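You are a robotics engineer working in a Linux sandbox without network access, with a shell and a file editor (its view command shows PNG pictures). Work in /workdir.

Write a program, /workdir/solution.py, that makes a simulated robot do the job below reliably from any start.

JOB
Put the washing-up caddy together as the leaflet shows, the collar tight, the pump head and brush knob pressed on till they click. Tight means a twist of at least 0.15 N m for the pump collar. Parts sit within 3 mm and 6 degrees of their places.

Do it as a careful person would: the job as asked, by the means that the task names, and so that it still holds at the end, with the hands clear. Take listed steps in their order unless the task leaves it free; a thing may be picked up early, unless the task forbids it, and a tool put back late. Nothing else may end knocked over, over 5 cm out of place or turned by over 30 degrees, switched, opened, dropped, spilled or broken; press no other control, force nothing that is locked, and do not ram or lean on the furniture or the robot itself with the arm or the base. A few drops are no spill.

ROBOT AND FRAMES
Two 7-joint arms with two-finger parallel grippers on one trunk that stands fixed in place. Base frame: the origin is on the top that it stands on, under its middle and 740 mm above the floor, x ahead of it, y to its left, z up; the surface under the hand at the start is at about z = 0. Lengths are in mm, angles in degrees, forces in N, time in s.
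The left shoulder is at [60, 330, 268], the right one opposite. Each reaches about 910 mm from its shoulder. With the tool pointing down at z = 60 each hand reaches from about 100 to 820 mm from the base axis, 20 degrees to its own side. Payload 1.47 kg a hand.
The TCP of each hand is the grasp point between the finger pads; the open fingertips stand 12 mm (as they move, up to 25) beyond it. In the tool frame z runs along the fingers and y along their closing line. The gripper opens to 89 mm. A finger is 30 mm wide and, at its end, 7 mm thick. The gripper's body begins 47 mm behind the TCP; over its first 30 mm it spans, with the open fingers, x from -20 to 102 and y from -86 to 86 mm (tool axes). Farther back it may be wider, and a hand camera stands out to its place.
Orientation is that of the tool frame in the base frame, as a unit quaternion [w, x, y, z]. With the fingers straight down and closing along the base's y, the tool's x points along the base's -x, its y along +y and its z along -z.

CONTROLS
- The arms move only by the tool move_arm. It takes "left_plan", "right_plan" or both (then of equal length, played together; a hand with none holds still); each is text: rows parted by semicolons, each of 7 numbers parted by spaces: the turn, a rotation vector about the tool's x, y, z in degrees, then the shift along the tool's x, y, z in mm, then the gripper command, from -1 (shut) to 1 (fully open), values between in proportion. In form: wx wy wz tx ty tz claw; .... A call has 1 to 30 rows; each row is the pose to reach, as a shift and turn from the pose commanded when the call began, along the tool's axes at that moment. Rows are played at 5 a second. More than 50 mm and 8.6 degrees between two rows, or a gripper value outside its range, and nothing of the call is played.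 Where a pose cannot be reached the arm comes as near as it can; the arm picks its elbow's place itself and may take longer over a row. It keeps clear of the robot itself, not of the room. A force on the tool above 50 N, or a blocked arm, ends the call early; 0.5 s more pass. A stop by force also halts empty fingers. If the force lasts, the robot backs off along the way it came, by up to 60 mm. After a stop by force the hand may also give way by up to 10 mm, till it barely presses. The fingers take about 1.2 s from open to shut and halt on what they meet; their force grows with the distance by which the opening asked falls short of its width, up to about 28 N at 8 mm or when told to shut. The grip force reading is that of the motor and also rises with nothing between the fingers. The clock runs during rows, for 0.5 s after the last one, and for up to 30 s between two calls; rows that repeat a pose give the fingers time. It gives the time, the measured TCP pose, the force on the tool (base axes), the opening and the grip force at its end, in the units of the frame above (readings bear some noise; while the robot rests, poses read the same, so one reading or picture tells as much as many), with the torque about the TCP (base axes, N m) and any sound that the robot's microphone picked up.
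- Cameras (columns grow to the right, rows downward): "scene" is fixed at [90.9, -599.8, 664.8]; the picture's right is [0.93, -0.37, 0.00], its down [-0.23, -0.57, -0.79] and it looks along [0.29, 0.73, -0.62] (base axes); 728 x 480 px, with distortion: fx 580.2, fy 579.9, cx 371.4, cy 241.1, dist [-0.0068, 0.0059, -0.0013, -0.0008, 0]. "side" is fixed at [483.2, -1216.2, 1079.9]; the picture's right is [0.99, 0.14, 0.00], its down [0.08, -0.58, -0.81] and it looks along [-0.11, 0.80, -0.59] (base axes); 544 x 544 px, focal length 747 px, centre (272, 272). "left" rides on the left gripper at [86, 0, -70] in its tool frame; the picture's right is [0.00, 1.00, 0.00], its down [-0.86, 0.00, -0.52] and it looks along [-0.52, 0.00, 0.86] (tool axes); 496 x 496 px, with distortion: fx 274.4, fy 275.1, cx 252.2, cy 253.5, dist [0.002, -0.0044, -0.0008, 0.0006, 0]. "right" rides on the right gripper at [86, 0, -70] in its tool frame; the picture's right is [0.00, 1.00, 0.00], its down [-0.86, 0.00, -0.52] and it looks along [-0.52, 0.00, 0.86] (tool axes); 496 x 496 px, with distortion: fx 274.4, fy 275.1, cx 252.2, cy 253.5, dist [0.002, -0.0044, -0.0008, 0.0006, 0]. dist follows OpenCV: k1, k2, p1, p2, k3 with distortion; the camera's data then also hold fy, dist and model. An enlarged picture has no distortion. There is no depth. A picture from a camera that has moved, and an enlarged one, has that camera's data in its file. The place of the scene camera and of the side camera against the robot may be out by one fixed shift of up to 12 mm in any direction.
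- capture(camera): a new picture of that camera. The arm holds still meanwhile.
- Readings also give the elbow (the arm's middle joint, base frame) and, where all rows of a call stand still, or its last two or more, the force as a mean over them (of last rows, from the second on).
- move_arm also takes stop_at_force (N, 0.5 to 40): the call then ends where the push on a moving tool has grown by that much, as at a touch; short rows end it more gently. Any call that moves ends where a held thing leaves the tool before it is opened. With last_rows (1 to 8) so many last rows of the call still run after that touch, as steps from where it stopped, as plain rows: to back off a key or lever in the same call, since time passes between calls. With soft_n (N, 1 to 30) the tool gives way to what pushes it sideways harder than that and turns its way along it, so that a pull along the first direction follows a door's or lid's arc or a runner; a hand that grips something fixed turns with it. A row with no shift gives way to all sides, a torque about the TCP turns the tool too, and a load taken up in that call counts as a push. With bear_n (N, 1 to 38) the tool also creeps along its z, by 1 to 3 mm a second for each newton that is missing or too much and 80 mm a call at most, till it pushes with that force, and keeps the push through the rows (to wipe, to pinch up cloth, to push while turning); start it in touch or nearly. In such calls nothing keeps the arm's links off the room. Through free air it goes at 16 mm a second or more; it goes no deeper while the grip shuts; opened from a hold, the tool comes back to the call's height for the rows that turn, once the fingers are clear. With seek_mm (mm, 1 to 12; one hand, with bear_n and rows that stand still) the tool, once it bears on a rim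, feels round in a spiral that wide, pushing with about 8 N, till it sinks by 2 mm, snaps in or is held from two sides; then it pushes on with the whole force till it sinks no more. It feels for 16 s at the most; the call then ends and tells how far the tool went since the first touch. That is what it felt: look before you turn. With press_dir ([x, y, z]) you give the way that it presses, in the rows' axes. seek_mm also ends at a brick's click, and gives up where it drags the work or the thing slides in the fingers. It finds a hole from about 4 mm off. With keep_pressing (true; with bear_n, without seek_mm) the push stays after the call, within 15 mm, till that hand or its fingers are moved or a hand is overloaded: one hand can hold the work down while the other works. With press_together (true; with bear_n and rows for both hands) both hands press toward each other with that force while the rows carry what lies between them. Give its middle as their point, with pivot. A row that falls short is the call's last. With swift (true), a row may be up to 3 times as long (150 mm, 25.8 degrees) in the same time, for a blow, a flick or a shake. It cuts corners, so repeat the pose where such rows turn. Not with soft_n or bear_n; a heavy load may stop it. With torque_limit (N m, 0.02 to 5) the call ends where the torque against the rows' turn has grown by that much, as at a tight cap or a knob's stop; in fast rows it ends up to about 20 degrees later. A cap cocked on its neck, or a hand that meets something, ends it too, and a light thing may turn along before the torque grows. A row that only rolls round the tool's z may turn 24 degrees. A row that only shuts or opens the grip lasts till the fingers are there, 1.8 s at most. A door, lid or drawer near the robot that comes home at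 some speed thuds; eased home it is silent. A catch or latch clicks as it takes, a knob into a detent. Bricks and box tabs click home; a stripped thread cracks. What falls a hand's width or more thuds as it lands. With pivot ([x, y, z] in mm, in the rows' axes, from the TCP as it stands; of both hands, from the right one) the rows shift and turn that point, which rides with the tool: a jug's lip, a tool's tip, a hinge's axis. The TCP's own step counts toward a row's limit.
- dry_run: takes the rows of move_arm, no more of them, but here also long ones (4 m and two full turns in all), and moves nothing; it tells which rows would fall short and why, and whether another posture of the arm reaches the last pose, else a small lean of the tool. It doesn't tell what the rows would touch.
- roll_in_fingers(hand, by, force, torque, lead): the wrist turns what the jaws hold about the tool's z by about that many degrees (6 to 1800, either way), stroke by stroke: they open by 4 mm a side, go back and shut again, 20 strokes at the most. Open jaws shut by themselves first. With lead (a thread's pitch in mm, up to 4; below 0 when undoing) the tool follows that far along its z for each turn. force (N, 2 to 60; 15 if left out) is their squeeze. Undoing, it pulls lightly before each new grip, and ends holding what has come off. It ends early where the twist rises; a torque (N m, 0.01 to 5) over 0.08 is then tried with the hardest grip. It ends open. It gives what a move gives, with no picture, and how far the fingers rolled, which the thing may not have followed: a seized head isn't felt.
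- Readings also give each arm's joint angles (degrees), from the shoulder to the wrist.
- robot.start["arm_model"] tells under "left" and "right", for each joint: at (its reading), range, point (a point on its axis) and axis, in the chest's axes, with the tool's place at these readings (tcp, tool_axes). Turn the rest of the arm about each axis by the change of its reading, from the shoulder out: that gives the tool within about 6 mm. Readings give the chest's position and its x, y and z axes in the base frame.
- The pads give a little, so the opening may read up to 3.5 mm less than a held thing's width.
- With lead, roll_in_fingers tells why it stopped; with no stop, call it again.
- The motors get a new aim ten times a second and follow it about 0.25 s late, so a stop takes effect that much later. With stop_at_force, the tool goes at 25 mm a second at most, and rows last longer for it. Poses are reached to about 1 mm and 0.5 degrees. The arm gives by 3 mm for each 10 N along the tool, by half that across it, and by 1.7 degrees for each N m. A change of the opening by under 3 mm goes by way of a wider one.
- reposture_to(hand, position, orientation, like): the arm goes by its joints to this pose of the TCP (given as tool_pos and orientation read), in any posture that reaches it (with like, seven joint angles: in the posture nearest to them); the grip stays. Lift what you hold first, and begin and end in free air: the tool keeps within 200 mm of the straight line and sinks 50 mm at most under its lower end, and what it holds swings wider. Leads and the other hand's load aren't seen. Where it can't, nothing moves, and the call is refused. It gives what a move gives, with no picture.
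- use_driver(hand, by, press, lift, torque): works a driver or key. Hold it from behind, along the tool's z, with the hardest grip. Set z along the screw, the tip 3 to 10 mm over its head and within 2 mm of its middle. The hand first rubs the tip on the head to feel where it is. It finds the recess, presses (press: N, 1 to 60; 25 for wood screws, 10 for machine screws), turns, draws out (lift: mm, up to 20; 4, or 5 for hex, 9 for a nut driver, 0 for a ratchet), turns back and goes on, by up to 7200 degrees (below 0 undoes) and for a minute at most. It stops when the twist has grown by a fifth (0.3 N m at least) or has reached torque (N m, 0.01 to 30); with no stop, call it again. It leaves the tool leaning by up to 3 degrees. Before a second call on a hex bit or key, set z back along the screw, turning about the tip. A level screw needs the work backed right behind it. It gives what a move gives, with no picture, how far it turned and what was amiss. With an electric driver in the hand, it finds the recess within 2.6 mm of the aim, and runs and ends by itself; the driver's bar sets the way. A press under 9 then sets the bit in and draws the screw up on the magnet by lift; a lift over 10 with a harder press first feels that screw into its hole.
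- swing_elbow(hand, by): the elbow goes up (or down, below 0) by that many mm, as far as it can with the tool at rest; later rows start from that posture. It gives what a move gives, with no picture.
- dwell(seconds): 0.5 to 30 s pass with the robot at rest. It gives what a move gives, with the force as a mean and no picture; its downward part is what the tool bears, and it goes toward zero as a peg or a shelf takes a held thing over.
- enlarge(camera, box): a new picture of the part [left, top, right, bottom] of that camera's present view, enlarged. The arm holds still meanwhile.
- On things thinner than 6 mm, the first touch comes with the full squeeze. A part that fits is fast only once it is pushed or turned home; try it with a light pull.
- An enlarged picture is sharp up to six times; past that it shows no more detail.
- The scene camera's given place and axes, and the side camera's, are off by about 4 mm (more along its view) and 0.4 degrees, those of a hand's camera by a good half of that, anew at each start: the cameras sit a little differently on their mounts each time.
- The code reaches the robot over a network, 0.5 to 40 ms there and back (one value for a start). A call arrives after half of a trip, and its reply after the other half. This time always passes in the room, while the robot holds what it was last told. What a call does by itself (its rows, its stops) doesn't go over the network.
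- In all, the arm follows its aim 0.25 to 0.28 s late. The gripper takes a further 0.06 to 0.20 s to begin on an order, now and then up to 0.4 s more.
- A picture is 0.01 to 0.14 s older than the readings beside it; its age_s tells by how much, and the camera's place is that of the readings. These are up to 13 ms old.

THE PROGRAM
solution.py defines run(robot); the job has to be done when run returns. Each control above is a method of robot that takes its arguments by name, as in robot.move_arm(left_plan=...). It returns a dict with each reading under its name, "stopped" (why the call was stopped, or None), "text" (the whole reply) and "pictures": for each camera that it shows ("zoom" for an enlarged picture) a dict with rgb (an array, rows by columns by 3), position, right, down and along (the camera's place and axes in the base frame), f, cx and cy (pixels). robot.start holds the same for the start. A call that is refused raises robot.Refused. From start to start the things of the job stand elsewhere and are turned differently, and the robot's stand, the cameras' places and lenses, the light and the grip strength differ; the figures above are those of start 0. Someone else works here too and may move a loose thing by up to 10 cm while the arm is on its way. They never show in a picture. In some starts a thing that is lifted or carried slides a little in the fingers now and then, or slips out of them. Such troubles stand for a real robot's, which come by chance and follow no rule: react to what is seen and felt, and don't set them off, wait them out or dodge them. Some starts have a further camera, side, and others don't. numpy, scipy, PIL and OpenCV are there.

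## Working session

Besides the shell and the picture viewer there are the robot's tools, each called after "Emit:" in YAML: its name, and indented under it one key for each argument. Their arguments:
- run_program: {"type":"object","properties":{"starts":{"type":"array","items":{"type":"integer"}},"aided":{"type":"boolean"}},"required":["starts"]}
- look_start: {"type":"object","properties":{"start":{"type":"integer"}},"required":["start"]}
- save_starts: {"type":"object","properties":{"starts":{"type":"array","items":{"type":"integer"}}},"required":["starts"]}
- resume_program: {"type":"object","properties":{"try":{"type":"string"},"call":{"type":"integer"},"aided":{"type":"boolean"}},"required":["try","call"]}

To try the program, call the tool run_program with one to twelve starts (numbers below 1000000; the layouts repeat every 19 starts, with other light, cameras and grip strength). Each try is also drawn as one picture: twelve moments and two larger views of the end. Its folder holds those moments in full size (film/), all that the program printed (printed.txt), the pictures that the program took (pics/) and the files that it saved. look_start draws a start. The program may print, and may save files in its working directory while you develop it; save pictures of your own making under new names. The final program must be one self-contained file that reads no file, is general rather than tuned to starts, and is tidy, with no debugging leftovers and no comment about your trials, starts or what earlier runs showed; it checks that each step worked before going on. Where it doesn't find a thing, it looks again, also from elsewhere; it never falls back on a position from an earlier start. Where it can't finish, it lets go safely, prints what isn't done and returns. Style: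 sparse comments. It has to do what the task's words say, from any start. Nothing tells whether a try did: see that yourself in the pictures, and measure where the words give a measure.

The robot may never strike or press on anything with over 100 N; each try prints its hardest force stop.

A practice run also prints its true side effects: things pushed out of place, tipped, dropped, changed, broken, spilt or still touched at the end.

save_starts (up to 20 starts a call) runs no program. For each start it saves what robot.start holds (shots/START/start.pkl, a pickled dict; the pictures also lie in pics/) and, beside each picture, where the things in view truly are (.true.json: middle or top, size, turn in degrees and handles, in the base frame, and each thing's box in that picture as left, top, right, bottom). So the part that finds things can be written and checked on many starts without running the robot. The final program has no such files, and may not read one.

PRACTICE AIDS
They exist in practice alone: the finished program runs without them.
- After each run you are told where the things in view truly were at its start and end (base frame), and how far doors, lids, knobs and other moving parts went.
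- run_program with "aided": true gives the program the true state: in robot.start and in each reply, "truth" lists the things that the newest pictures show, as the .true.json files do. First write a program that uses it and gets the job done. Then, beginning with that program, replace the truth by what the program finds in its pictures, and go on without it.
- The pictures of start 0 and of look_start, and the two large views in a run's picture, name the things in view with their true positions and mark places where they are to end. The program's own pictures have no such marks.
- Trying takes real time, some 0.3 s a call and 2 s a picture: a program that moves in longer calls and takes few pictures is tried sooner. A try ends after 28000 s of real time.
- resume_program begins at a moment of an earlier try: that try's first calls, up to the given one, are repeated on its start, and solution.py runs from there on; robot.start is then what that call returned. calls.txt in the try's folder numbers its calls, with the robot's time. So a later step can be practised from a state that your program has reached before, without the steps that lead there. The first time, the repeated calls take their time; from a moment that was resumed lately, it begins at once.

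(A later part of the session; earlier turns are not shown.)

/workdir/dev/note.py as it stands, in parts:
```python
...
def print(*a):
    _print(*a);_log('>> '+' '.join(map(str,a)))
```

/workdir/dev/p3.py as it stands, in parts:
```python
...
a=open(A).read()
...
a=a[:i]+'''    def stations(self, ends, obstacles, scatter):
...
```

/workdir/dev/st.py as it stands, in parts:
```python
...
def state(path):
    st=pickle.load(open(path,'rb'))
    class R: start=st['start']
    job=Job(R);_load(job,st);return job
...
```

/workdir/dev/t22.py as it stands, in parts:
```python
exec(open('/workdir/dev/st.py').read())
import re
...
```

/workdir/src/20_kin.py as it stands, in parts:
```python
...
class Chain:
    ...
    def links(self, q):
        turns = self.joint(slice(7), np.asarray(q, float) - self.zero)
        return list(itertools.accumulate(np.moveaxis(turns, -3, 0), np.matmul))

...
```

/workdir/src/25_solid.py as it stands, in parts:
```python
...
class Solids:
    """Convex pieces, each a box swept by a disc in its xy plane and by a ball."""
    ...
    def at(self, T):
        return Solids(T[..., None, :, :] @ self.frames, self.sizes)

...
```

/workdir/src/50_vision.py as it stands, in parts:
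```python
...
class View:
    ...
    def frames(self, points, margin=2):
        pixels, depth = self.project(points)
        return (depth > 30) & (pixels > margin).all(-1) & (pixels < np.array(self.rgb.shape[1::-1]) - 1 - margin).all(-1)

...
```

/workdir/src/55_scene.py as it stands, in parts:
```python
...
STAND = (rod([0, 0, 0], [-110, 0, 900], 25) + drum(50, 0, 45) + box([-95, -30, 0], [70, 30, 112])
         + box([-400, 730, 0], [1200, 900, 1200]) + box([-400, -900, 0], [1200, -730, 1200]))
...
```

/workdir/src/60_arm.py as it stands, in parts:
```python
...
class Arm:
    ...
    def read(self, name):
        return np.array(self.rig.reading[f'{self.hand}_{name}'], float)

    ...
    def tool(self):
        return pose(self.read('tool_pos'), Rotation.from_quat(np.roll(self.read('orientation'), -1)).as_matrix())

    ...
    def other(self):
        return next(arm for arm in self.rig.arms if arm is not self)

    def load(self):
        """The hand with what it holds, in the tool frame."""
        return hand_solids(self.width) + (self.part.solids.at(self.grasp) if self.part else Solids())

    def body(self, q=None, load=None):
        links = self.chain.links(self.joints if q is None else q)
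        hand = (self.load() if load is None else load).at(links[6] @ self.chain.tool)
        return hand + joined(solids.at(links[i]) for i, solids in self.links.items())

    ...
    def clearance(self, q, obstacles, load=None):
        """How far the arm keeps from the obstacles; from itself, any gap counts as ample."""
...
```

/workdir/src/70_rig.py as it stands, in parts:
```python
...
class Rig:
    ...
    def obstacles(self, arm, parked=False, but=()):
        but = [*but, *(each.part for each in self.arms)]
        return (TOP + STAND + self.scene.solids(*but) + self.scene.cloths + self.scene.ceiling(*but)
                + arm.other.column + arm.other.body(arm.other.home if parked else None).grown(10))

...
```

Emit:
run_program:
  starts: [12,7,16,18]
  aided: true

```text
start 12: the program ran to its end; ended at 425 s after 93 calls; force stops 0; side effects: none; picture: runs/029_start12/film.png
truly, at the start (base frame, mm): caddy base middle [216.0, -76.0, 18.0], turned -45.0 degrees; square soap bottle middle [135.0, 243.0, 26.0], turned -60.0 degrees; soap pump middle [351.0, 133.0, 74.0], turned -92.0 degrees; sponge grate middle [231.0, -349.0, 40.0], turned 90.0 degrees; brush head middle [305.0, -276.0, 44.0], turned -88.0 degrees; cloth rail middle [371.0, -313.0, 67.0], turned 2.0 degrees; pump collar middle [230.0, 97.0, 23.0], turned -107.0 degrees; pump head middle [278.0, 305.0, 12.0], turned 97.0 degrees; brush knob middle [334.0, -358.0, 43.0], turned -76.0 degrees; yellow baby t-shirt middle [373.0, -529.0, 23.0], its own corners (two of the hem, then the upper outer ends) [[429.0, -578.0, 35.0], [277.0, -580.0, 2.0], [359.0, -434.0, 1.0], [448.0, -561.0, 27.0]], the middle of its top edge [440.0, -575.0, 2.0], 25% lying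 open; pump packing middle [297.0, 174.0, 24.0], turned -92.0 degrees; leaflet middle [540.0, -129.0, 133.0], turned -93.0 degrees; rail packing middle [291.0, -316.0, 12.0], turned -88.0 degrees; red baby t-shirt middle [373.0, 417.0, 20.0], its own corners (two of the hem, then the upper outer ends) [[329.0, 438.0, 1.0], [361.0, 434.0, 2.0], [311.0, 447.0, 3.0], [404.0, 363.0, 1.0]], the middle of its top edge [380.0, 486.0, 2.0], 28% lying open
truly, at the end (base frame, mm): caddy base middle [216.0, -76.0, 18.0], turned -45.0 degrees; square soap bottle middle [135.0, 243.0, 26.0], turned -60.0 degrees; soap pump middle [351.0, 133.0, 74.0], turned -92.0 degrees; sponge grate middle [231.0, -349.0, 40.0], turned 90.0 degrees; brush head middle [305.0, -276.0, 44.0], turned -88.0 degrees; cloth rail middle [371.0, -313.0, 67.0], turned 2.0 degrees; pump collar middle [230.0, 97.0, 23.0], turned -107.0 degrees; pump head middle [278.0, 305.0, 12.0], turned 97.0 degrees; brush knob middle [334.0, -358.0, 43.0], turned -76.0 degrees; pump packing middle [297.0, 174.0, 24.0], turned -92.0 degrees; yellow baby t-shirt middle [373.0, -529.0, 23.0], its own corners (two of the hem, then the upper outer ends) [[429.0, -578.0, 35.0], [277.0, -580.0, 2.0], [359.0, -434.0, 1.0], [448.0, -561.0, 27.0]], the middle of its top edge [440.0, -575.0, 2.0], 25% lying open; red baby t-shirt middle [373.0, 417.0, 20.0], its own corners (two of the hem, then the upper outer ends) [[329.0, 438.0, 1.0], [361.0, 434.0, 2.0], [311.0, 447.0, 3.0], [404.0, 363.0, 1.0]], the middle of its top edge [380.0, 486.0, 2.0], 28% lying open; rail packing middle [291.0, -316.0, 12.0], turned -88.0 degrees
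Trying again: the left hand met something on its way
Trying again: the left arm finds no way back
Trying again: the left arm finds no way back
Trying again: the left arm finds no way back
Trying again: the left arm finds no way back
Trying again: the left arm finds no way back
Trying again: the left arm finds no way back
Trying again: the left arm finds no way back
Trying again: the left arm finds no way back
Trying again: the left arm finds no way back
Trying again: the left arm finds no way back
Trying again: the left arm finds no way back
Trying again: the left arm finds no way back
Trying again: the left arm finds no way back
Trying again: the left arm finds no way back
Trying again: the left arm finds no way back
Trying again: the left arm finds no way back
Trying again: the left arm finds no way back
Trying again: the left arm finds no way back
Trying again: the left arm finds no way back
Trying again: the left arm finds no way back
Trying again: the left arm finds no way back
Trying again: the left arm finds no way back
Trying again: the left arm finds no way back
Trying again: the left arm finds no way back
Trying again: the left arm finds no way back
Not done: bottle, pump, collar, pump head, grate, brush head, knob, rail

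start 7: the program ran to its end; ended at 345 s after 181 calls; force stops 0; side effects: none; picture: runs/029_start7/film.png
truly, at the start (base frame, mm): caddy base middle [354.0, 26.0, 18.0], turned -106.0 degrees; square soap bottle middle [518.0, 332.0, 53.0], turned -41.0 degrees; soap pump middle [428.0, 233.0, 74.0], turned -86.0 degrees; sponge grate middle [243.0, -219.0, 40.0], turned -86.0 degrees; brush head middle [320.0, -173.0, 44.0], turned -86.0 degrees; cloth rail middle [388.0, -208.0, 67.0], turned 4.0 degrees; pump collar middle [362.0, 276.0, 23.0], turned -165.0 degrees; pump head middle [220.0, 334.0, 12.0], turned -177.0 degrees; brush knob middle [339.0, -237.0, 43.0], turned 39.0 degrees; leaflet middle [593.0, -79.0, 133.0], turned -90.0 degrees; rail packing middle [308.0, -214.0, 12.0], turned -86.0 degrees; pump packing middle [370.0, 269.0, 24.0], turned -86.0 degrees; yellow baby t-shirt middle [423.0, -430.0, 23.0], its own corners (two of the hem, then the upper outer ends) [[479.0, -478.0, 35.0], [327.0, -480.0, 2.0], [409.0, -334.0, 1.0], [498.0, -461.0, 27.0]], the middle of its top edge [489.0, -475.0, 2.0], 25% lying open
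truly, at the end (base frame, mm): caddy base middle [354.0, 26.0, 18.0], turned -106.0 degrees; square soap bottle middle [518.0, 332.0, 53.0], turned -41.0 degrees; soap pump middle [428.0, 233.0, 74.0], turned -86.0 degrees; sponge grate middle [243.0, -219.0, 40.0], turned -86.0 degrees; brush head middle [320.0, -173.0, 44.0], turned -86.0 degrees; cloth rail middle [388.0, -208.0, 67.0], turned 4.0 degrees; pump collar middle [362.0, 276.0, 23.0], turned -165.0 degrees; pump head middle [220.0, 334.0, 12.0], turned -177.0 degrees; brush knob middle [339.0, -237.0, 43.0], turned 39.0 degrees; red baby t-shirt middle [423.0, 517.0, 20.0], its own corners (two of the hem, then the upper outer ends) [[379.0, 538.0, 1.0], [411.0, 534.0, 2.0], [361.0, 547.0, 3.0], [454.0, 463.0, 1.0]], the middle of its top edge [431.0, 586.0, 2.0], 28% lying open; yellow baby t-shirt middle [423.0, -430.0, 23.0], its own corners (two of the hem, then the upper outer ends) [[479.0, -478.0, 35.0], [327.0, -480.0, 2.0], [409.0, -334.0, 1.0], [498.0, -461.0, 27.0]], the middle of its top edge [489.0, -475.0, 2.0], 25% lying open; pump packing middle [370.0, 269.0, 24.0], turned -86.0 degrees
Trying again: there is no way to grasp the bottle
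Trying again: there is no way to grasp the bottle
Trying again: there is no way to grasp the bottle
Trying again: there is no way to grasp the bottle
Trying again: there is no way to grasp the bottle
Trying again: there is no way to grasp the bottle
Trying again: there is no way to grasp the bottle
Trying again: there is no way to grasp the bottle
Trying again: there is no way to grasp the bottle
Trying again: there is no way to grasp the bottle
Trying again: there is no way to grasp the bottle
Trying again: there is no way to grasp the bottle
Not done: bottle, pump, collar, pump head, grate, brush head, knob, rail

start 16: the program ran to its end; ended at 616 s after 325 calls; force stops 0; side effects: none; picture: runs/029_start16/film.png
truly, at the start (base frame, mm): caddy base middle [347.0, 91.0, 18.0], turned 14.0 degrees; square soap bottle middle [156.0, 408.0, 26.0], turned -11.0 degrees; soap pump middle [410.0, 330.0, 74.0], turned -90.0 degrees; sponge grate middle [255.0, -102.0, 40.0], turned -96.0 degrees; brush head middle [339.0, -71.0, 44.0], turned -96.0 degrees; cloth rail middle [399.0, -117.0, 67.0], turned -6.0 degrees; pump collar middle [335.0, 247.0, 9.0], turned -74.0 degrees; pump head middle [336.0, 402.0, 26.0], turned -90.0 degrees; brush knob middle [334.0, -178.0, 43.0], turned 15.0 degrees; red baby t-shirt middle [423.0, 617.0, 20.0], its own corners (two of the hem, then the upper outer ends) [[379.0, 638.0, 1.0], [411.0, 634.0, 2.0], [361.0, 647.0, 3.0], [453.0, 563.0, 1.0]], the middle of its top edge [430.0, 686.0, 2.0], 28% lying open; rail packing middle [319.0, -109.0, 12.0], turned -96.0 degrees; leaflet middle [596.0, 97.0, 133.0], turned -88.0 degrees; pump packing middle [355.0, 370.0, 24.0], turned -90.0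 degrees; yellow baby t-shirt middle [423.0, -329.0, 23.0], its own corners (two of the hem, then the upper outer ends) [[479.0, -378.0, 35.0], [327.0, -380.0, 2.0], [409.0, -234.0, 1.0], [498.0, -361.0, 27.0]], the middle of its top edge [489.0, -375.0, 2.0], 25% lying open
truly, at the end (base frame, mm): caddy base middle [347.0, 91.0, 18.0], turned 14.0 degrees; square soap bottle middle [271.0, 63.0, 59.0], turned -166.0 degrees; soap pump middle [271.0, 62.0, 77.0], turned -87.0 degrees; sponge grate middle [348.0, 82.0, 37.0], turned -166.0 degrees; brush head middle [427.0, 101.0, 43.0], turned -93.0 degrees; cloth rail middle [367.0, 136.0, 76.0], turned 104.0 degrees; pump collar middle [271.0, 63.0, 103.0], turned -92.0 degrees; pump head middle [281.0, 64.0, 136.0], turned 14.0 degrees; brush knob middle [427.0, 101.0, 73.0], turned 14.0 degrees; red baby t-shirt middle [423.0, 617.0, 20.0], its own corners (two of the hem, then the upper outer ends) [[379.0, 638.0, 1.0], [411.0, 634.0, 2.0], [361.0, 647.0, 3.0], [453.0, 563.0, 1.0]], the middle of its top edge [430.0, 686.0, 2.0], 28% lying open; pump packing middle [355.0, 370.0, 24.0], turned -90.0 degrees; yellow baby t-shirt middle [423.0, -329.0, 23.0], its own corners (two of the hem, then the upper outer ends) [[479.0, -378.0, 35.0], [327.0, -380.0, 2.0], [409.0, -234.0, 1.0], [498.0, -361.0, 27.0]], the middle of its top edge [489.0, -375.0, 2.0], 25% lying open
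Trying again: the left arm finds no way to its work
Trying again: the bottle has shifted in the fingers
The caddy is put together.

start 18: the program ran to its end; ended at 753 s after 391 calls; force stops 0; side effects: none; picture: runs/029_start18/film.png
truly, at the start (base frame, mm): caddy base middle [212.0, 24.0, 18.0], turned 169.0 degrees; square soap bottle middle [150.0, 270.0, 48.0], turned -128.0 degrees; soap pump middle [361.0, 230.0, 74.0], turned -90.0 degrees; sponge grate middle [217.0, -231.0, 40.0], turned -91.0 degrees; brush head middle [296.0, -212.0, 44.0], turned 73.0 degrees; cloth rail middle [362.0, -235.0, 67.0], turned -1.0 degrees; pump collar middle [383.0, -1.0, 9.0], turned -157.0 degrees; pump head middle [265.0, 207.0, 26.0], turned -13.0 degrees; brush knob middle [296.0, -273.0, 43.0], turned -91.0 degrees; leaflet middle [535.0, 51.0, 133.0], turned -89.0 degrees; yellow baby t-shirt middle [373.0, -430.0, 23.0], its own corners (two of the hem, then the upper outer ends) [[429.0, -478.0, 35.0], [277.0, -480.0, 2.0], [359.0, -334.0, 1.0], [448.0, -461.0, 27.0]], the middle of its top edge [439.0, -475.0, 2.0], 25% lying open; pump packing middle [305.0, 270.0, 24.0], turned -90.0 degrees; rail packing middle [282.0, -233.0, 12.0], turned -91.0 degrees
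truly, at the end (base frame, mm): caddy base middle [212.0, 24.0, 18.0], turned 169.0 degrees; square soap bottle middle [292.0, 18.0, 59.0], turned -101.0 degrees; soap pump middle [292.0, 18.0, 77.0], turned -119.0 degrees; sponge grate middle [215.0, 32.0, 37.0], turned -11.0 degrees; brush head middle [136.0, 47.0, 43.0], turned 47.0 degrees; cloth rail middle [176.0, -8.0, 76.0], turned 79.0 degrees; pump collar middle [292.0, 18.0, 103.0], turned 164.0 degrees; pump head middle [283.0, 20.0, 137.0], turned 169.0 degrees; brush knob middle [136.0, 47.0, 73.0], turned -103.0 degrees; red baby t-shirt middle [373.0, 517.0, 20.0], its own corners (two of the hem, then the upper outer ends) [[329.0, 538.0, 1.0], [361.0, 534.0, 2.0], [311.0, 547.0, 3.0], [404.0, 463.0, 1.0]], the middle of its top edge [381.0, 586.0, 2.0], 28% lying open; yellow baby t-shirt middle [373.0, -430.0, 23.0], its own corners (two of the hem, then the upper outer ends) [[429.0, -478.0, 35.0], [277.0, -480.0, 2.0], [359.0, -334.0, 1.0], [448.0, -461.0, 27.0]], the middle of its top edge [439.0, -475.0, 2.0], 25% lying open; pump packing middle [305.0, 270.0, 24.0], turned -90.0 degrees
Trying again: the grate slipped out of the fingers
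The caddy is put together.
```

```bash
cd /workdir; for s in 12 7 16 18; do echo == $s; grep -vE "search|calibrated" runs/029_start$s/notes.txt | cut -c1-190 | awk '!/no way back/ || !n++' | head -$([ $s = 7 ] && echo 8 || echo 75); done; sed -n '55,75p' runs/029_start12/trace.txt | cut -c1-200
```

```text
== 12
#13 c54 171s pick bottle 25.07 [ 53.7 196.9  69.2] z[ 75  43 -50] x29 left w51.4 tilt30 c56
#14 c65 206s take bottle 0.66 [176.6 266.5  25.7] z[-87 -49   0] x-15
   c67 move_arm None ["left hand out of reach, approached as far as the arm can: row 3 (row 3: the arm would meet the robot's body; short by 5.0 mm and 0.0 degrees)"]
>> Trying again: the left hand met something on its way
>> Trying again: the left arm finds no way back
>> Not done: bottle, pump, collar, pump head, grate, brush head, knob, rail
== 7
#6 c59 136s confirm bottle 0.71 [524.5 340.5  85.3] z[-21 -24 -95] x-132
>> Trying again: there is no way to grasp the bottle
#15 c69 227s confirm bottle 0.69 [524.5 341.1  84.8] z[-21 -25 -94] x-131
>> Trying again: there is no way to grasp the bottle
#17 c84 270s confirm bottle 0.68 [524.7 339.8  85.7] z[-21 -24 -95] x-131
>> Trying again: there is no way to grasp the bottle
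#19 c93 299s confirm bottle 0.70 [524.5 341.   84.8] z[-21 -25 -95] x-131
>> Trying again: there is no way to grasp the bottle
== 16
#13 c51 176s pick bottle 78.66 [150.  410.4 108.1] z[   0    0 -100] x170 left w51.4 tilt90 c86
# c56 refused left [-17. -31. -16. 166. 169. -45. -33.] it found no way there; nothing moved
# c57 refused left [-17. -31. -16. 166. 169. -45. -33.] it found no way there; nothing moved
# c58 refused left [-17. -31. -16. 166. 169. -45. -33.] it found no way there; nothing moved
# c59 refused left [-17. -31. -16. 166. 169. -45. -33.] it found no way there; nothing moved
>> Trying again: the left arm finds no way to its work
#14 c59 208s pick bottle 82.78 [171.6 406.4 111.1] z[   0    0 -100] x-10 left w51.4 tilt90 c72
#15 c63 218s take bottle 0.66 [203.6 399.9  25.7] z[-98  18   0] x22
#16 c71 244s hand over bottle 0.08 [370.6 -70.6 190. ] z[-71  71   0] x-0 right w51.4 tilt0 c159
#17 c76 260s in hand bottle 0.65 d[-11.3 -10.8  -0.6] r[-0.  -0.  -5.4]
>> Trying again: the bottle has shifted in the fingers
# c79 refused left [ 85. -34. -20. 158. 121. -11.  52.] it found no way there; nothing moved
#18 c81 276s hand over bottle 0.08 [331.2 -67.  257.2] z[-31  67 -67] x-155 right w51.4 tilt0 c210
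#19 c84 286s in hand bottle 0.72 d[-0.5  0.5  0.2] r[-0.7 -0.3  0. ]
#20 c100 340s parent base 0.57 d[ 0.6 -0.1  0. ] r[-0. -0. -0.]
#21 c100 340s in hand bottle 0.79 d[0.4 1.9 0.1] r[0.5 0.1 0. ]
#22 c102 349s lowered bottle 1.12 d[0.4 0.1 1.1] r[-0.1  0.1 -0.1] 
#23 c103 352s pushed bottle 0.82 d[0.5 0.4 0.8] r[ 0.   0.2 -0.1] 
#24 c107 364s verify bottle 0.74 d[ 0.9 -0.4  0.1] r[ 0.  -0.5  0.3]
#25 c107 364s pick pump 1.60 [409.9 330.8 202.9] z[   0    0 -100] x-0 left w12.1 tilt0 c9
#26 c114 383s take pump 0.63 [409.8 330.6  18. ] z[  0   0 100] x-0
#27 c127 423s parent bottle 0.76 d[-0.7  0.5  0. ] r[-0. -0. -0.]
#28 c127 424s in hand pump 0.54 d[-0.5 -0.   0.3] r[-0.1  0.1  0. ]
#29 c129 436s lowered pump 0.51 d[ 0.3 -1.   0.5] r[-0.   0.2 -0. ] 
#30 c133 445s verify pump 0.70 d[ 0.9 -1.3  0.7] r[-0.5 -0.4 -0. ]
#31 c133 445s pick collar 4.80 [335.2 247.9  96. ] z[   0    0 -100] x-59 left w32.2 tilt0 c15
#32 c140 461s take collar 0.76 [334.6 247.7   0. ] z[  0   0 100] x-1
#33 c150 486s parent pump 0.73 d[-0.   0.4 -0. ] r[0. 0. 0.]
#34 c150 487s in hand collar 0.75 d[-0.4  1.  -0.4] r[ 0.2 -0.4  0. ]
#35 c152 498s lowered collar -0.07 d[ 0.1 -0.1 -0.1] r[ 0.1  0.1 -0.1] 
#36 c156 505s verify collar 0.78 d[ 0.2 -0.  -0. ] r[-0.1 -0.3 -0. ]
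#37 c160 511s take collar 0.75 [272.1  62.9 103. ] z[  0   0 100] x18
#38 c164 581s rolled collar 5.00 [271.8  63.4 126.4] z[   0   -1 -100] x122
   c165 roll_in_fingers the twist at the wrist rose to the torque asked for []
#39 c165 634s rolled collar 7.10 [271.7  63.5 124.3] z[   0   -2 -100] x-79 the twist at the wrist rose to the torque asked for
#40 c172 646s verify collar 0.79 d[-0.2 -0.  -7.6] r[0.1 0.1 0. ]
#41 c172 646s pick pump head 0.00 [336.  412.3 115.3] z[   0    0 -100] x-106 left w22 tilt0 c18
#42 c176 652s take pump head 0.65 [336.6 412.2  14. ] z[  0   0 100] x-90
#43 c188 676s parent pump 0.51 d[ 0.3 -1.  -0. ] r[ 0. -0.  0.]
#44 c188 677s in hand pump head 0.66 d[ 1.5 -0.2  0.8] r[-0.4  0.  -1. ]
#45 c190 682s lowered pump head 6.42 d[ 0.4 -0.1  6.4] r[0.  0.  0.2] 
#46 c192 688s pushed pump head -3.78 d[ 0.4 -0.4 -3.8] r[-0.1 -0.2  0.2] 
#47 c196 694s verify pump head 0.66 d[-0.9  0.5  1.2] r[ 0.5  1.3 -0.8]
#48 c196 694s pick grate 24.60 [258.5 -67.9 134.9] z[   0    0 -100] x-6 left w2.6 tilt0 c7
#49 c202 703s take grate 0.67 [ 254.8 -101.9   24. ] z[  0   0 100] x84
#50 c213 728s parent base 0.58 d[-0.4  0.6  0. ] r[ 0. -0.  0.]
#51 c213 728s in hand grate 0.66 d[ 0.2  0.5 -0. ] r[ 0.1  0.  -0. ]
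#52 c215 732s lowered grate 14.22 d[ 0.6 -0.1 14.2] r[ 0.1 -0.1  0. ] 
#53 c217 734s lowered grate 14.02 d[ 0.6  0.2 14. ] r[0.1 0.  0. ] 
#54 c219 736s lowered grate 14.32 d[ 0.7  0.1 14.3] r[ 0.1 -0.1  0. ] 
#55 c221 741s lowered grate 0.12 d[-0.8  0.5  0.1] r[0.1 0.  0. ] 
#56 c225 746s verify grate 0.71 d[-0.7 -0.2  0.2] r[-0.2 -0.1 -0.1]
#57 c225 746s pick brush head 0.00 [338.5 -70.2 133.6] z[   0    0 -100] x-34 left w47 tilt0 c6
#58 c231 755s take brush head 0.50 [338.3 -69.9  24. ] z[  0   0 100] x-5
#59 c244 777s parent base 0.51 d[-0.6 -0.5  0. ] r[ 0. -0.  0.]
#60 c244 777s in hand brush head 0.57 d[-0.8  0.6  0.4] r[0.1 0.7 0. ]
#61 c246 781s lowered brush head 10.20 d[ 0.  -0.4 10.2] r[ 0.1 -0.2  0. ] 
#62 c248 784s lowered brush head 1.00 d[ 0.3 -0.4  1. ] r[0.1 0.1 0.1] 
#63 c249 786s pushed brush head 0.70 d[ 0.4 -0.4  0.7] r[-0.  -0.2  0.1] 
#64 c253 791s verify brush head 0.60 d[ 0.9 -0.7  0.5] r[0.2 0.4 0. ]
#65 c253 791s pick knob 0.00 [ 334.5 -177.9  130.8] z[   0    0 -100] x-31 left w36 tilt0 c11
#66 c262 803s take knob 0.62 [ 334.1 -177.1   24. ] z[  0   0 100] x-1
#67 c274 824s parent brush head 0.49 d[-0.4  0.4  0. ] r[ 0. -0.  0.]
#68 c274 825s in hand knob 0.54 d[0.8 0.6 1. ] r[ 2.2 -0.1  0. ]
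#69 c276 828s lowered knob 1.43 d[0.4 0.5 1.4] r[ 0.  -0.1 -0.1] heard: snap
#70 c280 833s verify knob 0.60 d[ 0.1 -0.5  0.6] r[-0.  0. -0.]
#71 c280 833s pick rail 0.00 [ 398.9 -116.6  214.4] z[   0    0 -100] x-96 left w6 tilt0 c10
#72 c287 843s take rail 0.63 [ 399.1 -115.9    4. ] z[  0   0 100] x174
#73 c298 858s parent base 0.72 d[0.8 0.5 0. ] r[-0. -0.  0.]
#74 c298 858s in hand rail 0.67 d[1.3 1.2 2.9] r[ 0.3 -0.1 -0.5]
#75 c300 861s lowered rail 24.93 d[-0.3 -0.1 24.9] r[ 0.2 -0.2 -0.2] 
#76 c302 866s lowered rail 3.63 d[-0.3 -0.5  3.6] r[ 0.2 -0.3 -0.2] 
#77 c303 869s pushed rail 3.53 d[ 0.1 -1.3  3.5] r[-0.  -0.1 -0.3] 
#78 c307 875s verify rail 0.61 d[ 1.  -3.2 -2. ] r[-4.6 -1.1  0.1]
#79 c314 888s verify pump head 0.65 d[-0.4 -0.2  0.5] r[ 0.6  1.  -0.8]
== 18
#13 c55 176s pick bottle 23.53 [183.  243.2 139.5] z[-39  31 -87] x-38 right w51.4 tilt30 c17
#14 c58 195s take bottle 0.76 [150.  269.5  -0. ] z[  0   0 100] x52
   c62 move_arm None ['right hand out of reach, approached as far as the arm can: row 7 (row 7: the arm would meet the other arm; short by 5.0 mm and 0.0 degrees)']
   c63 move_arm None ['right hand out of reach, approached as far as the arm can: row 2 (row 2: the arm would meet the other arm; short by 6.0 mm and 0.0 degrees)']
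#15 c69 221s parent base 0.60 d[0.2 0.3 0. ] r[-0. -0.  0.]
#16 c69 222s in hand bottle 0.77 d[-1.1 -0.5  0.5] r[-0.  -0.2  0. ]
#17 c71 231s lowered bottle 0.29 d[ 0.4 -0.4  0.3] r[ 0.2 -0.1 -0.1] 
#18 c75 241s verify bottle 0.75 d[ 0.5 -0.9  0.4] r[-0.4  0.1  0.7]
#19 c75 241s pick pump 1.60 [360.5 228.4 202.9] z[   0    0 -100] x78 left w12.1 tilt0 c7
#20 c80 253s take pump 0.60 [360.  229.4  18. ] z[  0   0 100] x2
#21 c94 302s parent bottle 0.71 d[-0.4  0.3 -0. ] r[-0. -0. -0.]
#22 c94 303s in hand pump 0.49 d[-1.6 -1.5 -0.8] r[-0.6 -0.2 -0. ]
#23 c96 318s lowered pump -0.26 d[-0.2 -0.3 -0.3] r[-0.1 -0.1  0. ] 
#24 c100 329s verify pump 0.63 d[ 1.4  0.7 -0.9] r[ 0.3 -0.4  0. ]
#25 c100 330s pick collar 4.80 [382.3  -1.9  96. ] z[   0    0 -100] x31 left w32.2 tilt0 c5
#26 c108 349s take collar 0.72 [382.1  -0.6   0. ] z[  0   0 100] x-0
#27 c121 390s parent pump 0.45 d[-0.8 -0.3 -0. ] r[0. 0. 0.]
#28 c121 390s in hand collar 0.60 d[0.5 1.5 0.8] r[ 2.9 -0.7  0. ]
#29 c123 401s lowered collar 4.99 d[0.1 0.2 5. ] r[-0.1  0.1 -0.1] 
#30 c125 405s lowered collar 4.79 d[ 0.4 -0.   4.8] r[-0.1  0.1 -0.1] 
#31 c127 410s lowered collar 4.89 d[ 1.2 -0.   4.9] r[-0.1  0.1 -0.1] 
#32 c129 415s lowered collar 4.69 d[-0.6  0.4  4.7] r[-0.1  0.1 -0.1] 
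#33 c131 419s lowered collar 4.59 d[ 0.7 -0.5  4.6] r[-0.1  0.1 -0.1] 
#34 c133 424s lowered collar 0.09 d[0.5 2.  0.1] r[ 0.1  0.1 -0.1] 
#35 c137 432s verify collar 0.70 d[-0.  -0.3 -0.7] r[-0.2  0.1 -0. ]
#36 c144 445s take collar 0.74 [292.5  17.7 102.4] z[  0   0 100] x172
#37 c148 515s rolled collar 5.40 [292.5  18.1 124.5] z[   1    0 -100] x-175
   c149 roll_in_fingers the twist at the wrist rose to the torque asked for []
#38 c149 571s rolled collar 8.20 [292.5  17.9 121.7] z[   0    0 -100] x-135 the twist at the wrist rose to the torque asked for
#39 c155 582s verify collar 0.77 d[ 0.1 -0.1 -7.6] r[-0.6  0.3 -0. ]
#40 c155 582s pick pump head 0.00 [255.6 208.2 115.3] z[   0    0 -100] x-28 right w22 tilt0 c17
#41 c163 597s take pump head 0.68 [256.2 208.6  14. ] z[  0   0 100] x-13
#42 c176 623s parent pump 0.45 d[-0.6 -0.6 -0. ] r[-0.  0. -0.]
#43 c176 623s in hand pump head 0.59 d[-0.1 -1.  -0.6] r[-0.3 -0.7 -2.8]
#44 c178 628s lowered pump head 5.40 d[-0.3  0.   5.4] r[-0.2  0.1  0. ] 
#45 c179 631s pushed pump head -0.50 d[ 0.6  0.9 -0.5] r[ 0.3 -0.2  0.1] heard: snap
#46 c183 637s verify pump head 0.64 d[-0.2  0.5  0.1] r[-0.2  0.6  0.1]
#47 c183 639s pick grate 32.33 [ 217.3 -197.9  137.9] z[   0    0 -100] x-1 left w2.6 tilt0 c12
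#48 c191 651s take grate 0.66 [ 217.  -230.8   24. ] z[  0   0 100] x88
   c195 move_arm stopped in row 7 (left hand): the held thing left the tool; the commanded pose is now the measured o []
>> Trying again: the grate slipped out of the fingers
#50 c210 689s confirm grate 0.67 [ 215.1 -228.7   24. ] z[  0   0 100] x88
#51 c210 691s pick grate 27.80 [ 216.1 -194.7  136.4] z[   0    0 -100] x-2 left w2.6 tilt0 c17
#52 c216 704s take grate 0.67 [ 215.2 -227.6   24. ] z[  0   0 100] x88
#53 c228 731s parent base 0.47 d[ 1.8 -1.3 -0. ] r[ 0.  0. -0.]
#54 c228 731s in hand grate 0.57 d[-0.2 -0.1 -6.2] r[ 0.6 -0.1  0. ]
#55 c237 754s parent base 0.52 d[-2.   0.6 -0. ] r[-0.  0. -0.]
#56 c237 754s in hand grate 0.57 d[-0.4  0.3  0. ] r[-0.2  0.   0. ]
#57 c239 759s lowered grate -1.31 d[ 0.3 -0.6 -1.3] r[ 0.  -0.2 -0.1] 
#58 c243 765s verify grate 0.61 d[ 0.6 -0.5 -1.6] r[ 0.3 -0.2 -0.1]
#59 c243 765s pick brush head 9.00 [ 299.8 -209.6  133.5] z[   0    0 -100] x32 left w47 tilt0 c18
#60 c249 774s take brush head 0.49 [ 295.  -211.7   24. ] z[  0   0 100] x9
#61 c262 797s parent base 0.47 d[-0.1  1.4 -0. ] r[-0. -0. -0.]
#62 c262 797s in hand brush head 0.56 d[ 1.5  0.8 -3.9] r[-0.3 -1.  -0. ]
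#63 c264 802s lowered brush head 0.70 d[-0.3 -0.8  0.7] r[-0.2 -0.1  0. ] 
#64 c268 808s verify brush head 0.62 d[-0.2 -1.8 -0.5] r[-1.  -0.2  0. ]
#65 c268 808s pick knob 0.00 [ 295.1 -274.   130.7] z[   0    0 -100] x1 left w36 tilt0 c20
#66 c277 820s take knob 0.55 [ 295.8 -273.    24. ] z[  0   0 100] x2
# c284 refused right [ -4. -54.  -2. 103.  -7. 115.  35.] it found no way there; nothing moved
#67 c291 863s parent brush head 0.54 d[-0.6  0.4  0. ] r[ 0.  0. -0.]
#68 c291 864s in hand knob 0.56 d[-4.1  0.8 -1.2] r[ 0.9  7.3 -0. ]
#69 c307 895s parent brush head 0.59 d[ 0.5 -0.6 -0. ] r[ 0.  0. -0.]
#70 c307 895s in hand knob 0.52 d[ 4.4 -2.6  1.2] r[-3.4 -7.5  0. ]
# c310 refused right [  -1.   31. -148.  150.  -54.  145.   36.] it found no way there; nothing moved
# c312 refused right [  -6.   33. -162.  176.  -69.  155.    6.] it found no way there; nothing moved
# c313 refused right [  -6.   33. -162.  176.  -69.  155.    6.] it found no way there; nothing moved
# c314 refused right [  -6.   33. -162.  176.  -69.  155.    6.] it found no way there; nothing moved
#71 c324 973s parent brush head 0.50 d[-1.2  0.2 -0. ] r[-0.  0.  0.]
#72 c324 973s in hand knob 0.54 d[-2.6  1.1 -0.3] r[ 1.   2.8 -0. ]
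#73 c326 977s lowered knob -0.37 d[ 0.4  0.2 -0.4] r[-0. -0. -0.] heard: snap
#74 c330 982s verify knob 0.38 d[ 0.8 -0.2 -0.2] r[-1.1  4.3  0. ]
#75 c330 982s pick rail 0.00 [ 361.1 -236.   214.4] z[   0    0 -100] x89 right w6 tilt0 c7
#76 c337 991s take rail 0.65 [ 361.6 -235.4    4. ] z[  0   0 100] x-2
#77 c348 1010s parent base 0.71 d[ 0.2 -1.7 -0. ] r[-0. -0. -0.]
#78 c348 1010s in hand rail 0.63 d[-2.9  0.5  0.3] r[ 0.7 -0.6 -0.7]
c55 reposture_to hand=right like=[ 30.  12.  -3.  88.   1. 103.  28.] | r [444.7, -123.0, 299.4] w88.6 F[-0.6, 0.1, -0.2]
c56 reposture_to hand=right like=[ -1. -10.  -2. 105.   0.  97.  57.] | r [434.7, -346.0, 355.1] w88.6 F[-1.2, -0.3, -0.6]
c57 reposture_to hand=right like=[-33. -31.  -0. 121.  -0.  91.  87.] | r [319.0, -498.9, 379.6] w88.6 F[0.3, -1.4, -0.2]
c58 move_arm  | l [320.1, 498.9, 379.9] w57.8 F[0.6, -0.2, 0.0]
c59 reposture_to hand=left like=[ -1. -42.   3. 128. -16. 106. 113.] | l [260.3, 392.4, 374.6] w57.8 F[0.1, 0.0, -0.5]
c60 reposture_to hand=left like=[ 31. -54.   6. 136. -31. 121. 138.] | l [200.6, 379.1, 393.3] w57.8 F[0.2, -0.3, 0.6]
c61 reposture_to hand=left like=[ 62. -65.   9. 144. -47. 137. 164.] | l [183.2, 403.8, 425.9] w57.8 F[-0.4, -0.5, 0.6]
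c62 reposture_to hand=left like=[ 72. -42.  52. 146. -10. 109. 131.] | l [53.9, 197.5, 268.6] w57.8 F[0.5, -0.5, 0.6]
c63 reposture_to hand=left like=[ 52. -36.  78. 151.  -3.  92. 139.] | l [53.6, 177.7, 166.6] w57.8 F[-0.5, 0.4, -0.6]
c64 reposture_to hand=left like=[ 32. -30. 103. 156.   4.  74. 147.] | l [53.5, 197.7, 69.2] w57.8 F[0.7, -0.2, -0.2]
c65 enlarge camera=left box=[146 113 361 328]
c66 move_arm  | l [83.4, 213.9, 50.5] w57.8 F[0.2, 0.3, -0.3]
c67 move_arm stop_at_force=5 | l [88.8, 216.9, 46.9] w57.8 F[-0.7, -0.7, -0.7]
c68 move_arm  | l [88.6, 217.6, 197.7] w57.8 F[0.2, -0.5, -0.3]
c69 reposture_to hand=right like=[-33. -31.  -0. 121.  -0.  91.  87.] | r [319.7, -500.1, 379.6] w88.6 F[-0.5, -0.2, 0.0]
c70 reposture_to hand=right like=[-33. -31.  -0. 121.  -0.  91.  87.] | r [319.7, -500.0, 379.6] w88.6 F[-0.1, -0.1, 0.1]
c71 reposture_to hand=right like=[-33. -31.  -0. 121.  -0.  91.  87.] | r [319.8, -500.0, 379.6] w88.6 F[-0.7, -0.7, 0.5]
c72 reposture_to hand=right like=[-33. -31.  -0. 121.  -0.  91.  87.] | r [319.8, -500.0, 379.6] w88.6 F[0.4, -0.4, -0.6]
c73 reposture_to hand=right like=[-33. -31.  -0. 121.  -0.  91.  87.] | r [319.7, -500.0, 379.6] w88.6 F[-0.3, 0.4, -0.9]
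c74 reposture_to hand=right like=[-33. -31.  -0. 121.  -0.  91.  87.] | r [319.7, -500.0, 379.6] w88.6 F[-0.6, 0.4, 0.9]
c75 reposture_to hand=right like=[-33. -31.  -0. 121.  -0.  91.  87.] | r [319.7, -500.0, 379.6] w88.6 F[1.2, 0.1, -0.3]
```

View /workdir/runs/029_start12/film.png

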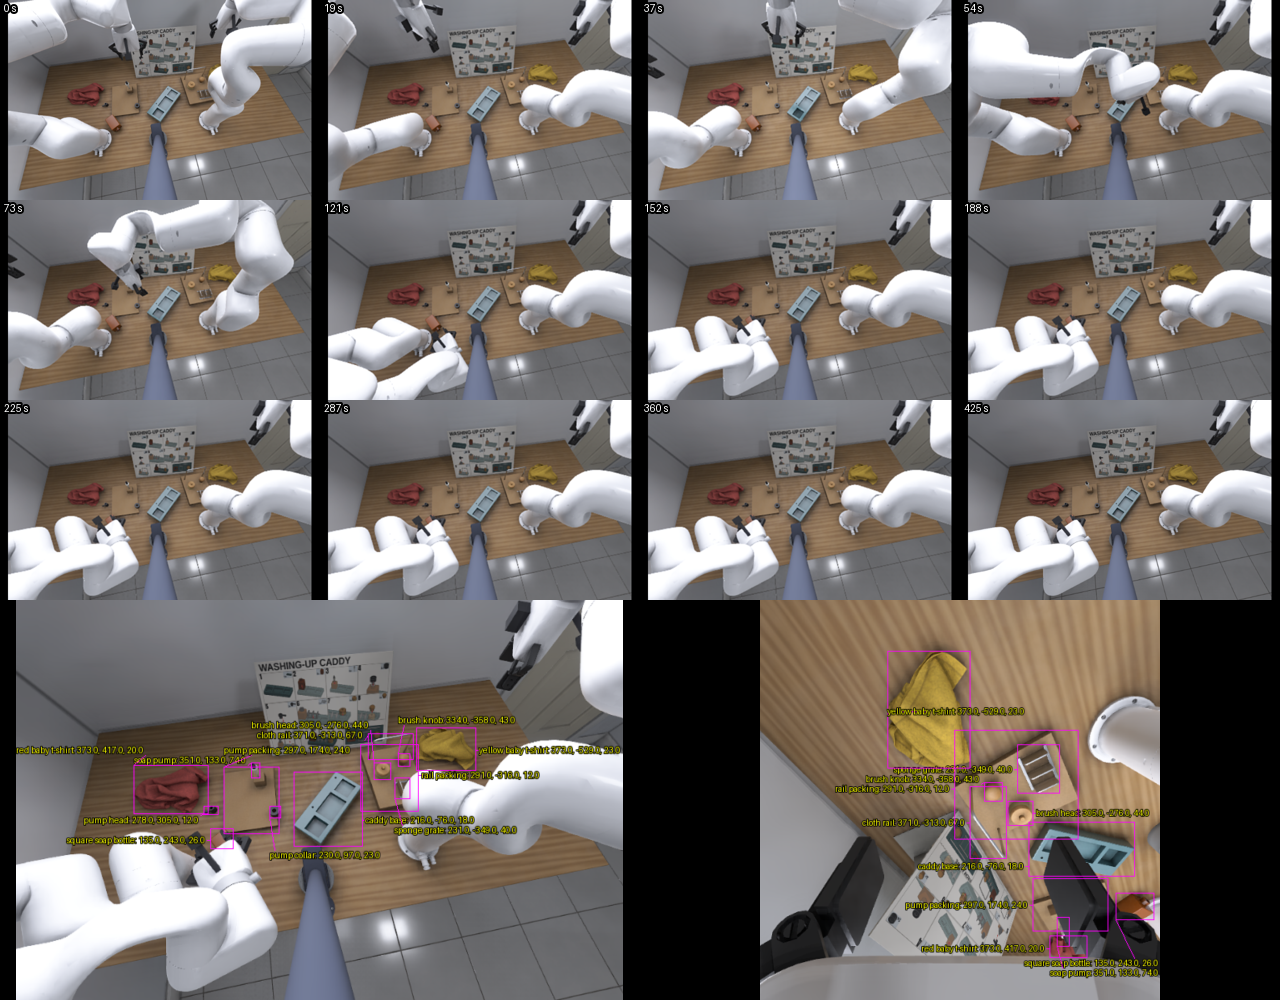

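View /workdir/runs/029_start7/film.png

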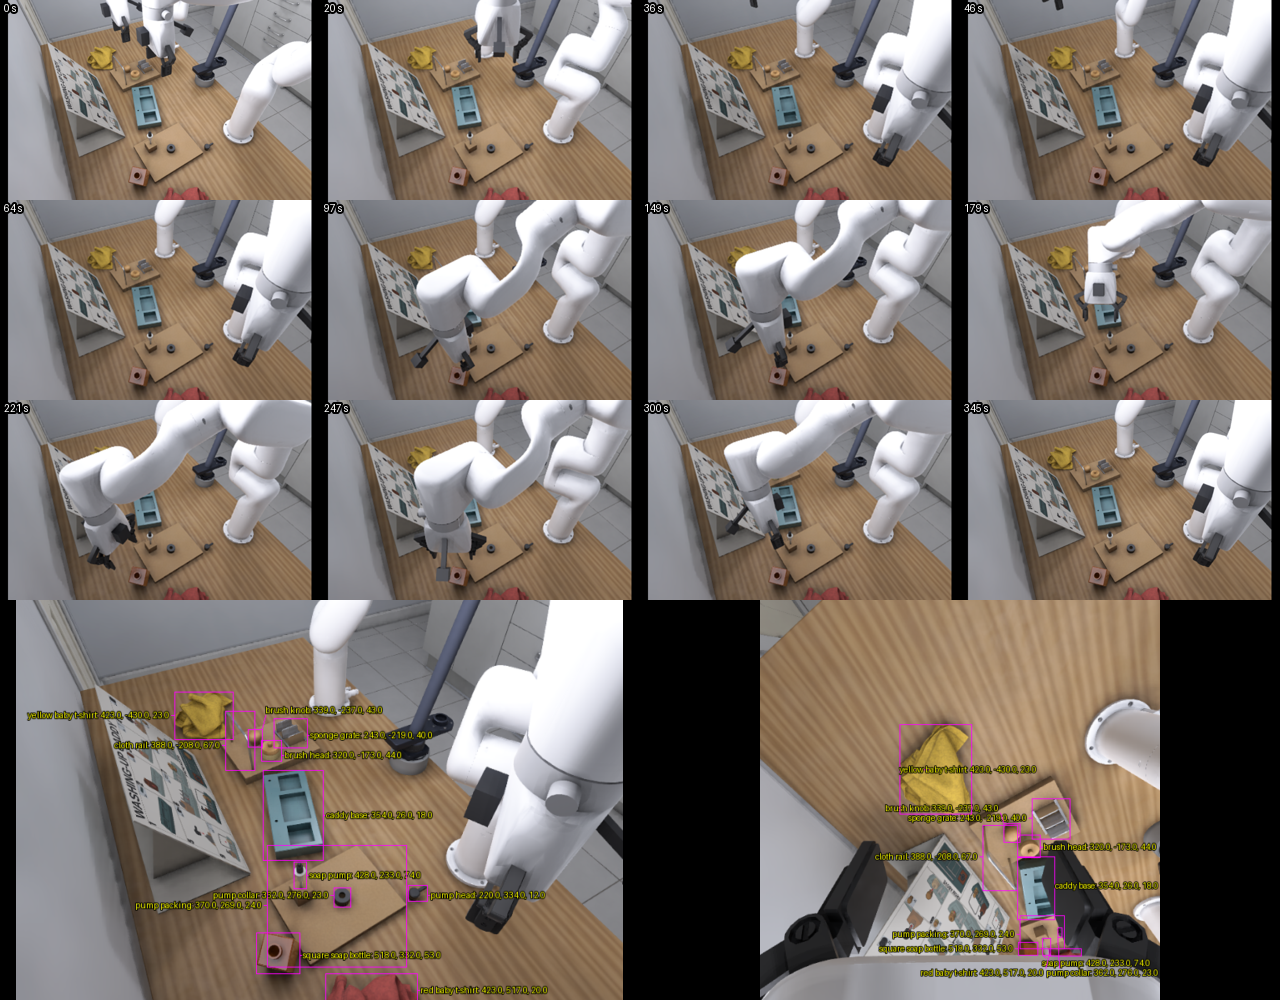

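```bash
cd /workdir && cat > dev/t27.py <<'EOF'
exec(open('/workdir/dev/st.py').read())
job=state('/workdir/runs/029_start12/s67.pkl');S=job.scene;a=job.arms[0]
print(a.joints,a.tool[:3,3],a.width)
def rep(a):
    L=a.chain.links(a.joints)
    hs=a.load().at(a.tool)
    for nm,col in (('own',a.column),('other',a.other.column),('stand',STAND),('otherbody',a.other.body())):
        print(nm,'hand',[round(float(Solids(hs.frames[i:i+1],hs.sizes[i:i+1]).clearance(col,99))) for i in range(len(hs.sizes))],{i:round(float(s.at(L[i]).clearance(col,99))) for i,s in a.links.items()})
rep(a)
job=state('/workdir/runs/029_start12/s68.pkl');S=job.scene;a=job.arms[0]
print(a.joints,a.tool[:3,3],a.clearance(a.joints,job.obstacles(a)));rep(a)
job=state(sorted(glob.glob('/workdir/runs/029_start18/s6*.pkl'))[0]);a=job.arms[1];print(a.joints,a.tool[:3,3])
for dz in(0,):rep(a)
EOF
python dev/t27.py; sed -n '58,64p' runs/029_start18/trace.txt | cut -c1-170; python dev/st.py 029_start18 68 70 72 74
```

```text
[ 30.1 -32.9 106.7 162.6   7.6  66.2 144.6] [ 88.8 216.9  46.9] 57.8
own hand [80, 82, 16, 17, 93, 95, 99, 23, 20, 28, 40, 65, 93, 54, 68, 99] {1: -94, 3: 99, 4: 99, 5: 99}
other hand [99, 99, 99, 99, 99, 99, 99, 99, 99, 99, 99, 99, 99, 99, 99, 99] {1: 99, 3: 99, 4: 99, 5: 99}
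stand hand [99, 99, 99, 99, 99, 93, 75, 99, 99, 99, 92, 73, 88, 99, 99, 60] {1: 99, 3: 99, 4: 99, 5: 58}
otherbody hand [99, 99, 99, 99, 99, 99, 99, 99, 99, 99, 99, 99, 99, 99, 99, 99] {1: 99, 3: 99, 4: 99, 5: 99}
[ 67.3 -50.8  60.5 159.5  -1.7  96.7 127. ] [ 88.6 217.6 197.7] -1.0
own hand [91, 93, 26, 21, 98, 97, 99, 22, 20, 27, 40, 64, 97, 55, 69, 99] {1: -94, 3: 99, 4: 99, 5: 99}
other hand [99, 99, 99, 99, 99, 99, 99, 99, 99, 99, 99, 99, 99, 99, 99, 99] {1: 99, 3: 99, 4: 99, 5: 99}
stand hand [99, 99, 99, 99, 99, 99, 99, 99, 99, 99, 99, 81, 99, 99, 99, 65] {1: 99, 3: 99, 4: 99, 5: 59}
otherbody hand [99, 99, 99, 99, 99, 99, 99, 99, 99, 99, 99, 99, 99, 99, 99, 99] {1: 99, 3: 99, 4: 99, 5: 99}
[ 68.2  27.    6.1 105.6  38.2  42.5  84.1] [155.7 265.1 113.8]
own hand [99, 99, 99, 99, 99, 99, 99, 99, 99, 99, 99, 99, 99, 99, 99, 99, 99, 99] {1: -94, 3: 99, 4: 99, 5: 99}
other hand [43, 50, 47, 55, 60, 68, 81, 64, 71, 85, 70, 78, 55, 99, 99, 99, 23, 46] {1: 99, 3: 99, 4: 99, 5: 99}
stand hand [99, 99, 99, 99, 99, 99, 99, 99, 99, 99, 99, 99, 99, 99, 99, 99, 99, 99] {1: 99, 3: 99, 4: 99, 5: 99}
otherbody hand [81, 83, 91, 93, 72, 57, 56, 84, 68, 69, 47, 31, 11, 99, 98, 39, 93, 84] {1: 99, 3: 99, 4: 81, 5: 68}
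c58 enlarge camera=right box=[145 112 361 328]
c59 move_arm  | r [168.5, 254.5, 106.6] w64.9 F[-0.2, 0.0, 1.5]
c60 move_arm stop_at_force=5 | r [155.0, 264.4, 78.7] w64.9 F[0.1, -0.6, -0.6]
c61 move_arm  | r [155.5, 264.5, 78.7] w51.8 F[-0.1, 0.4, 0.3]
c62 move_arm  | r [155.6, 264.8, 113.0] w51.8 F[0.2, 0.5, -0.7]
c63 move_arm stop_at_force=6 | r [155.7, 265.1, 113.8] w51.8 F[0.5, 0.2, -1.1]
c64 reposture_to hand=right like=[ 66.  22.   5. 108.  38.  46.  82.] | r [179.6, 240.1, 138.4] w51.8 F[0.0, 0.1, -1.1]
```

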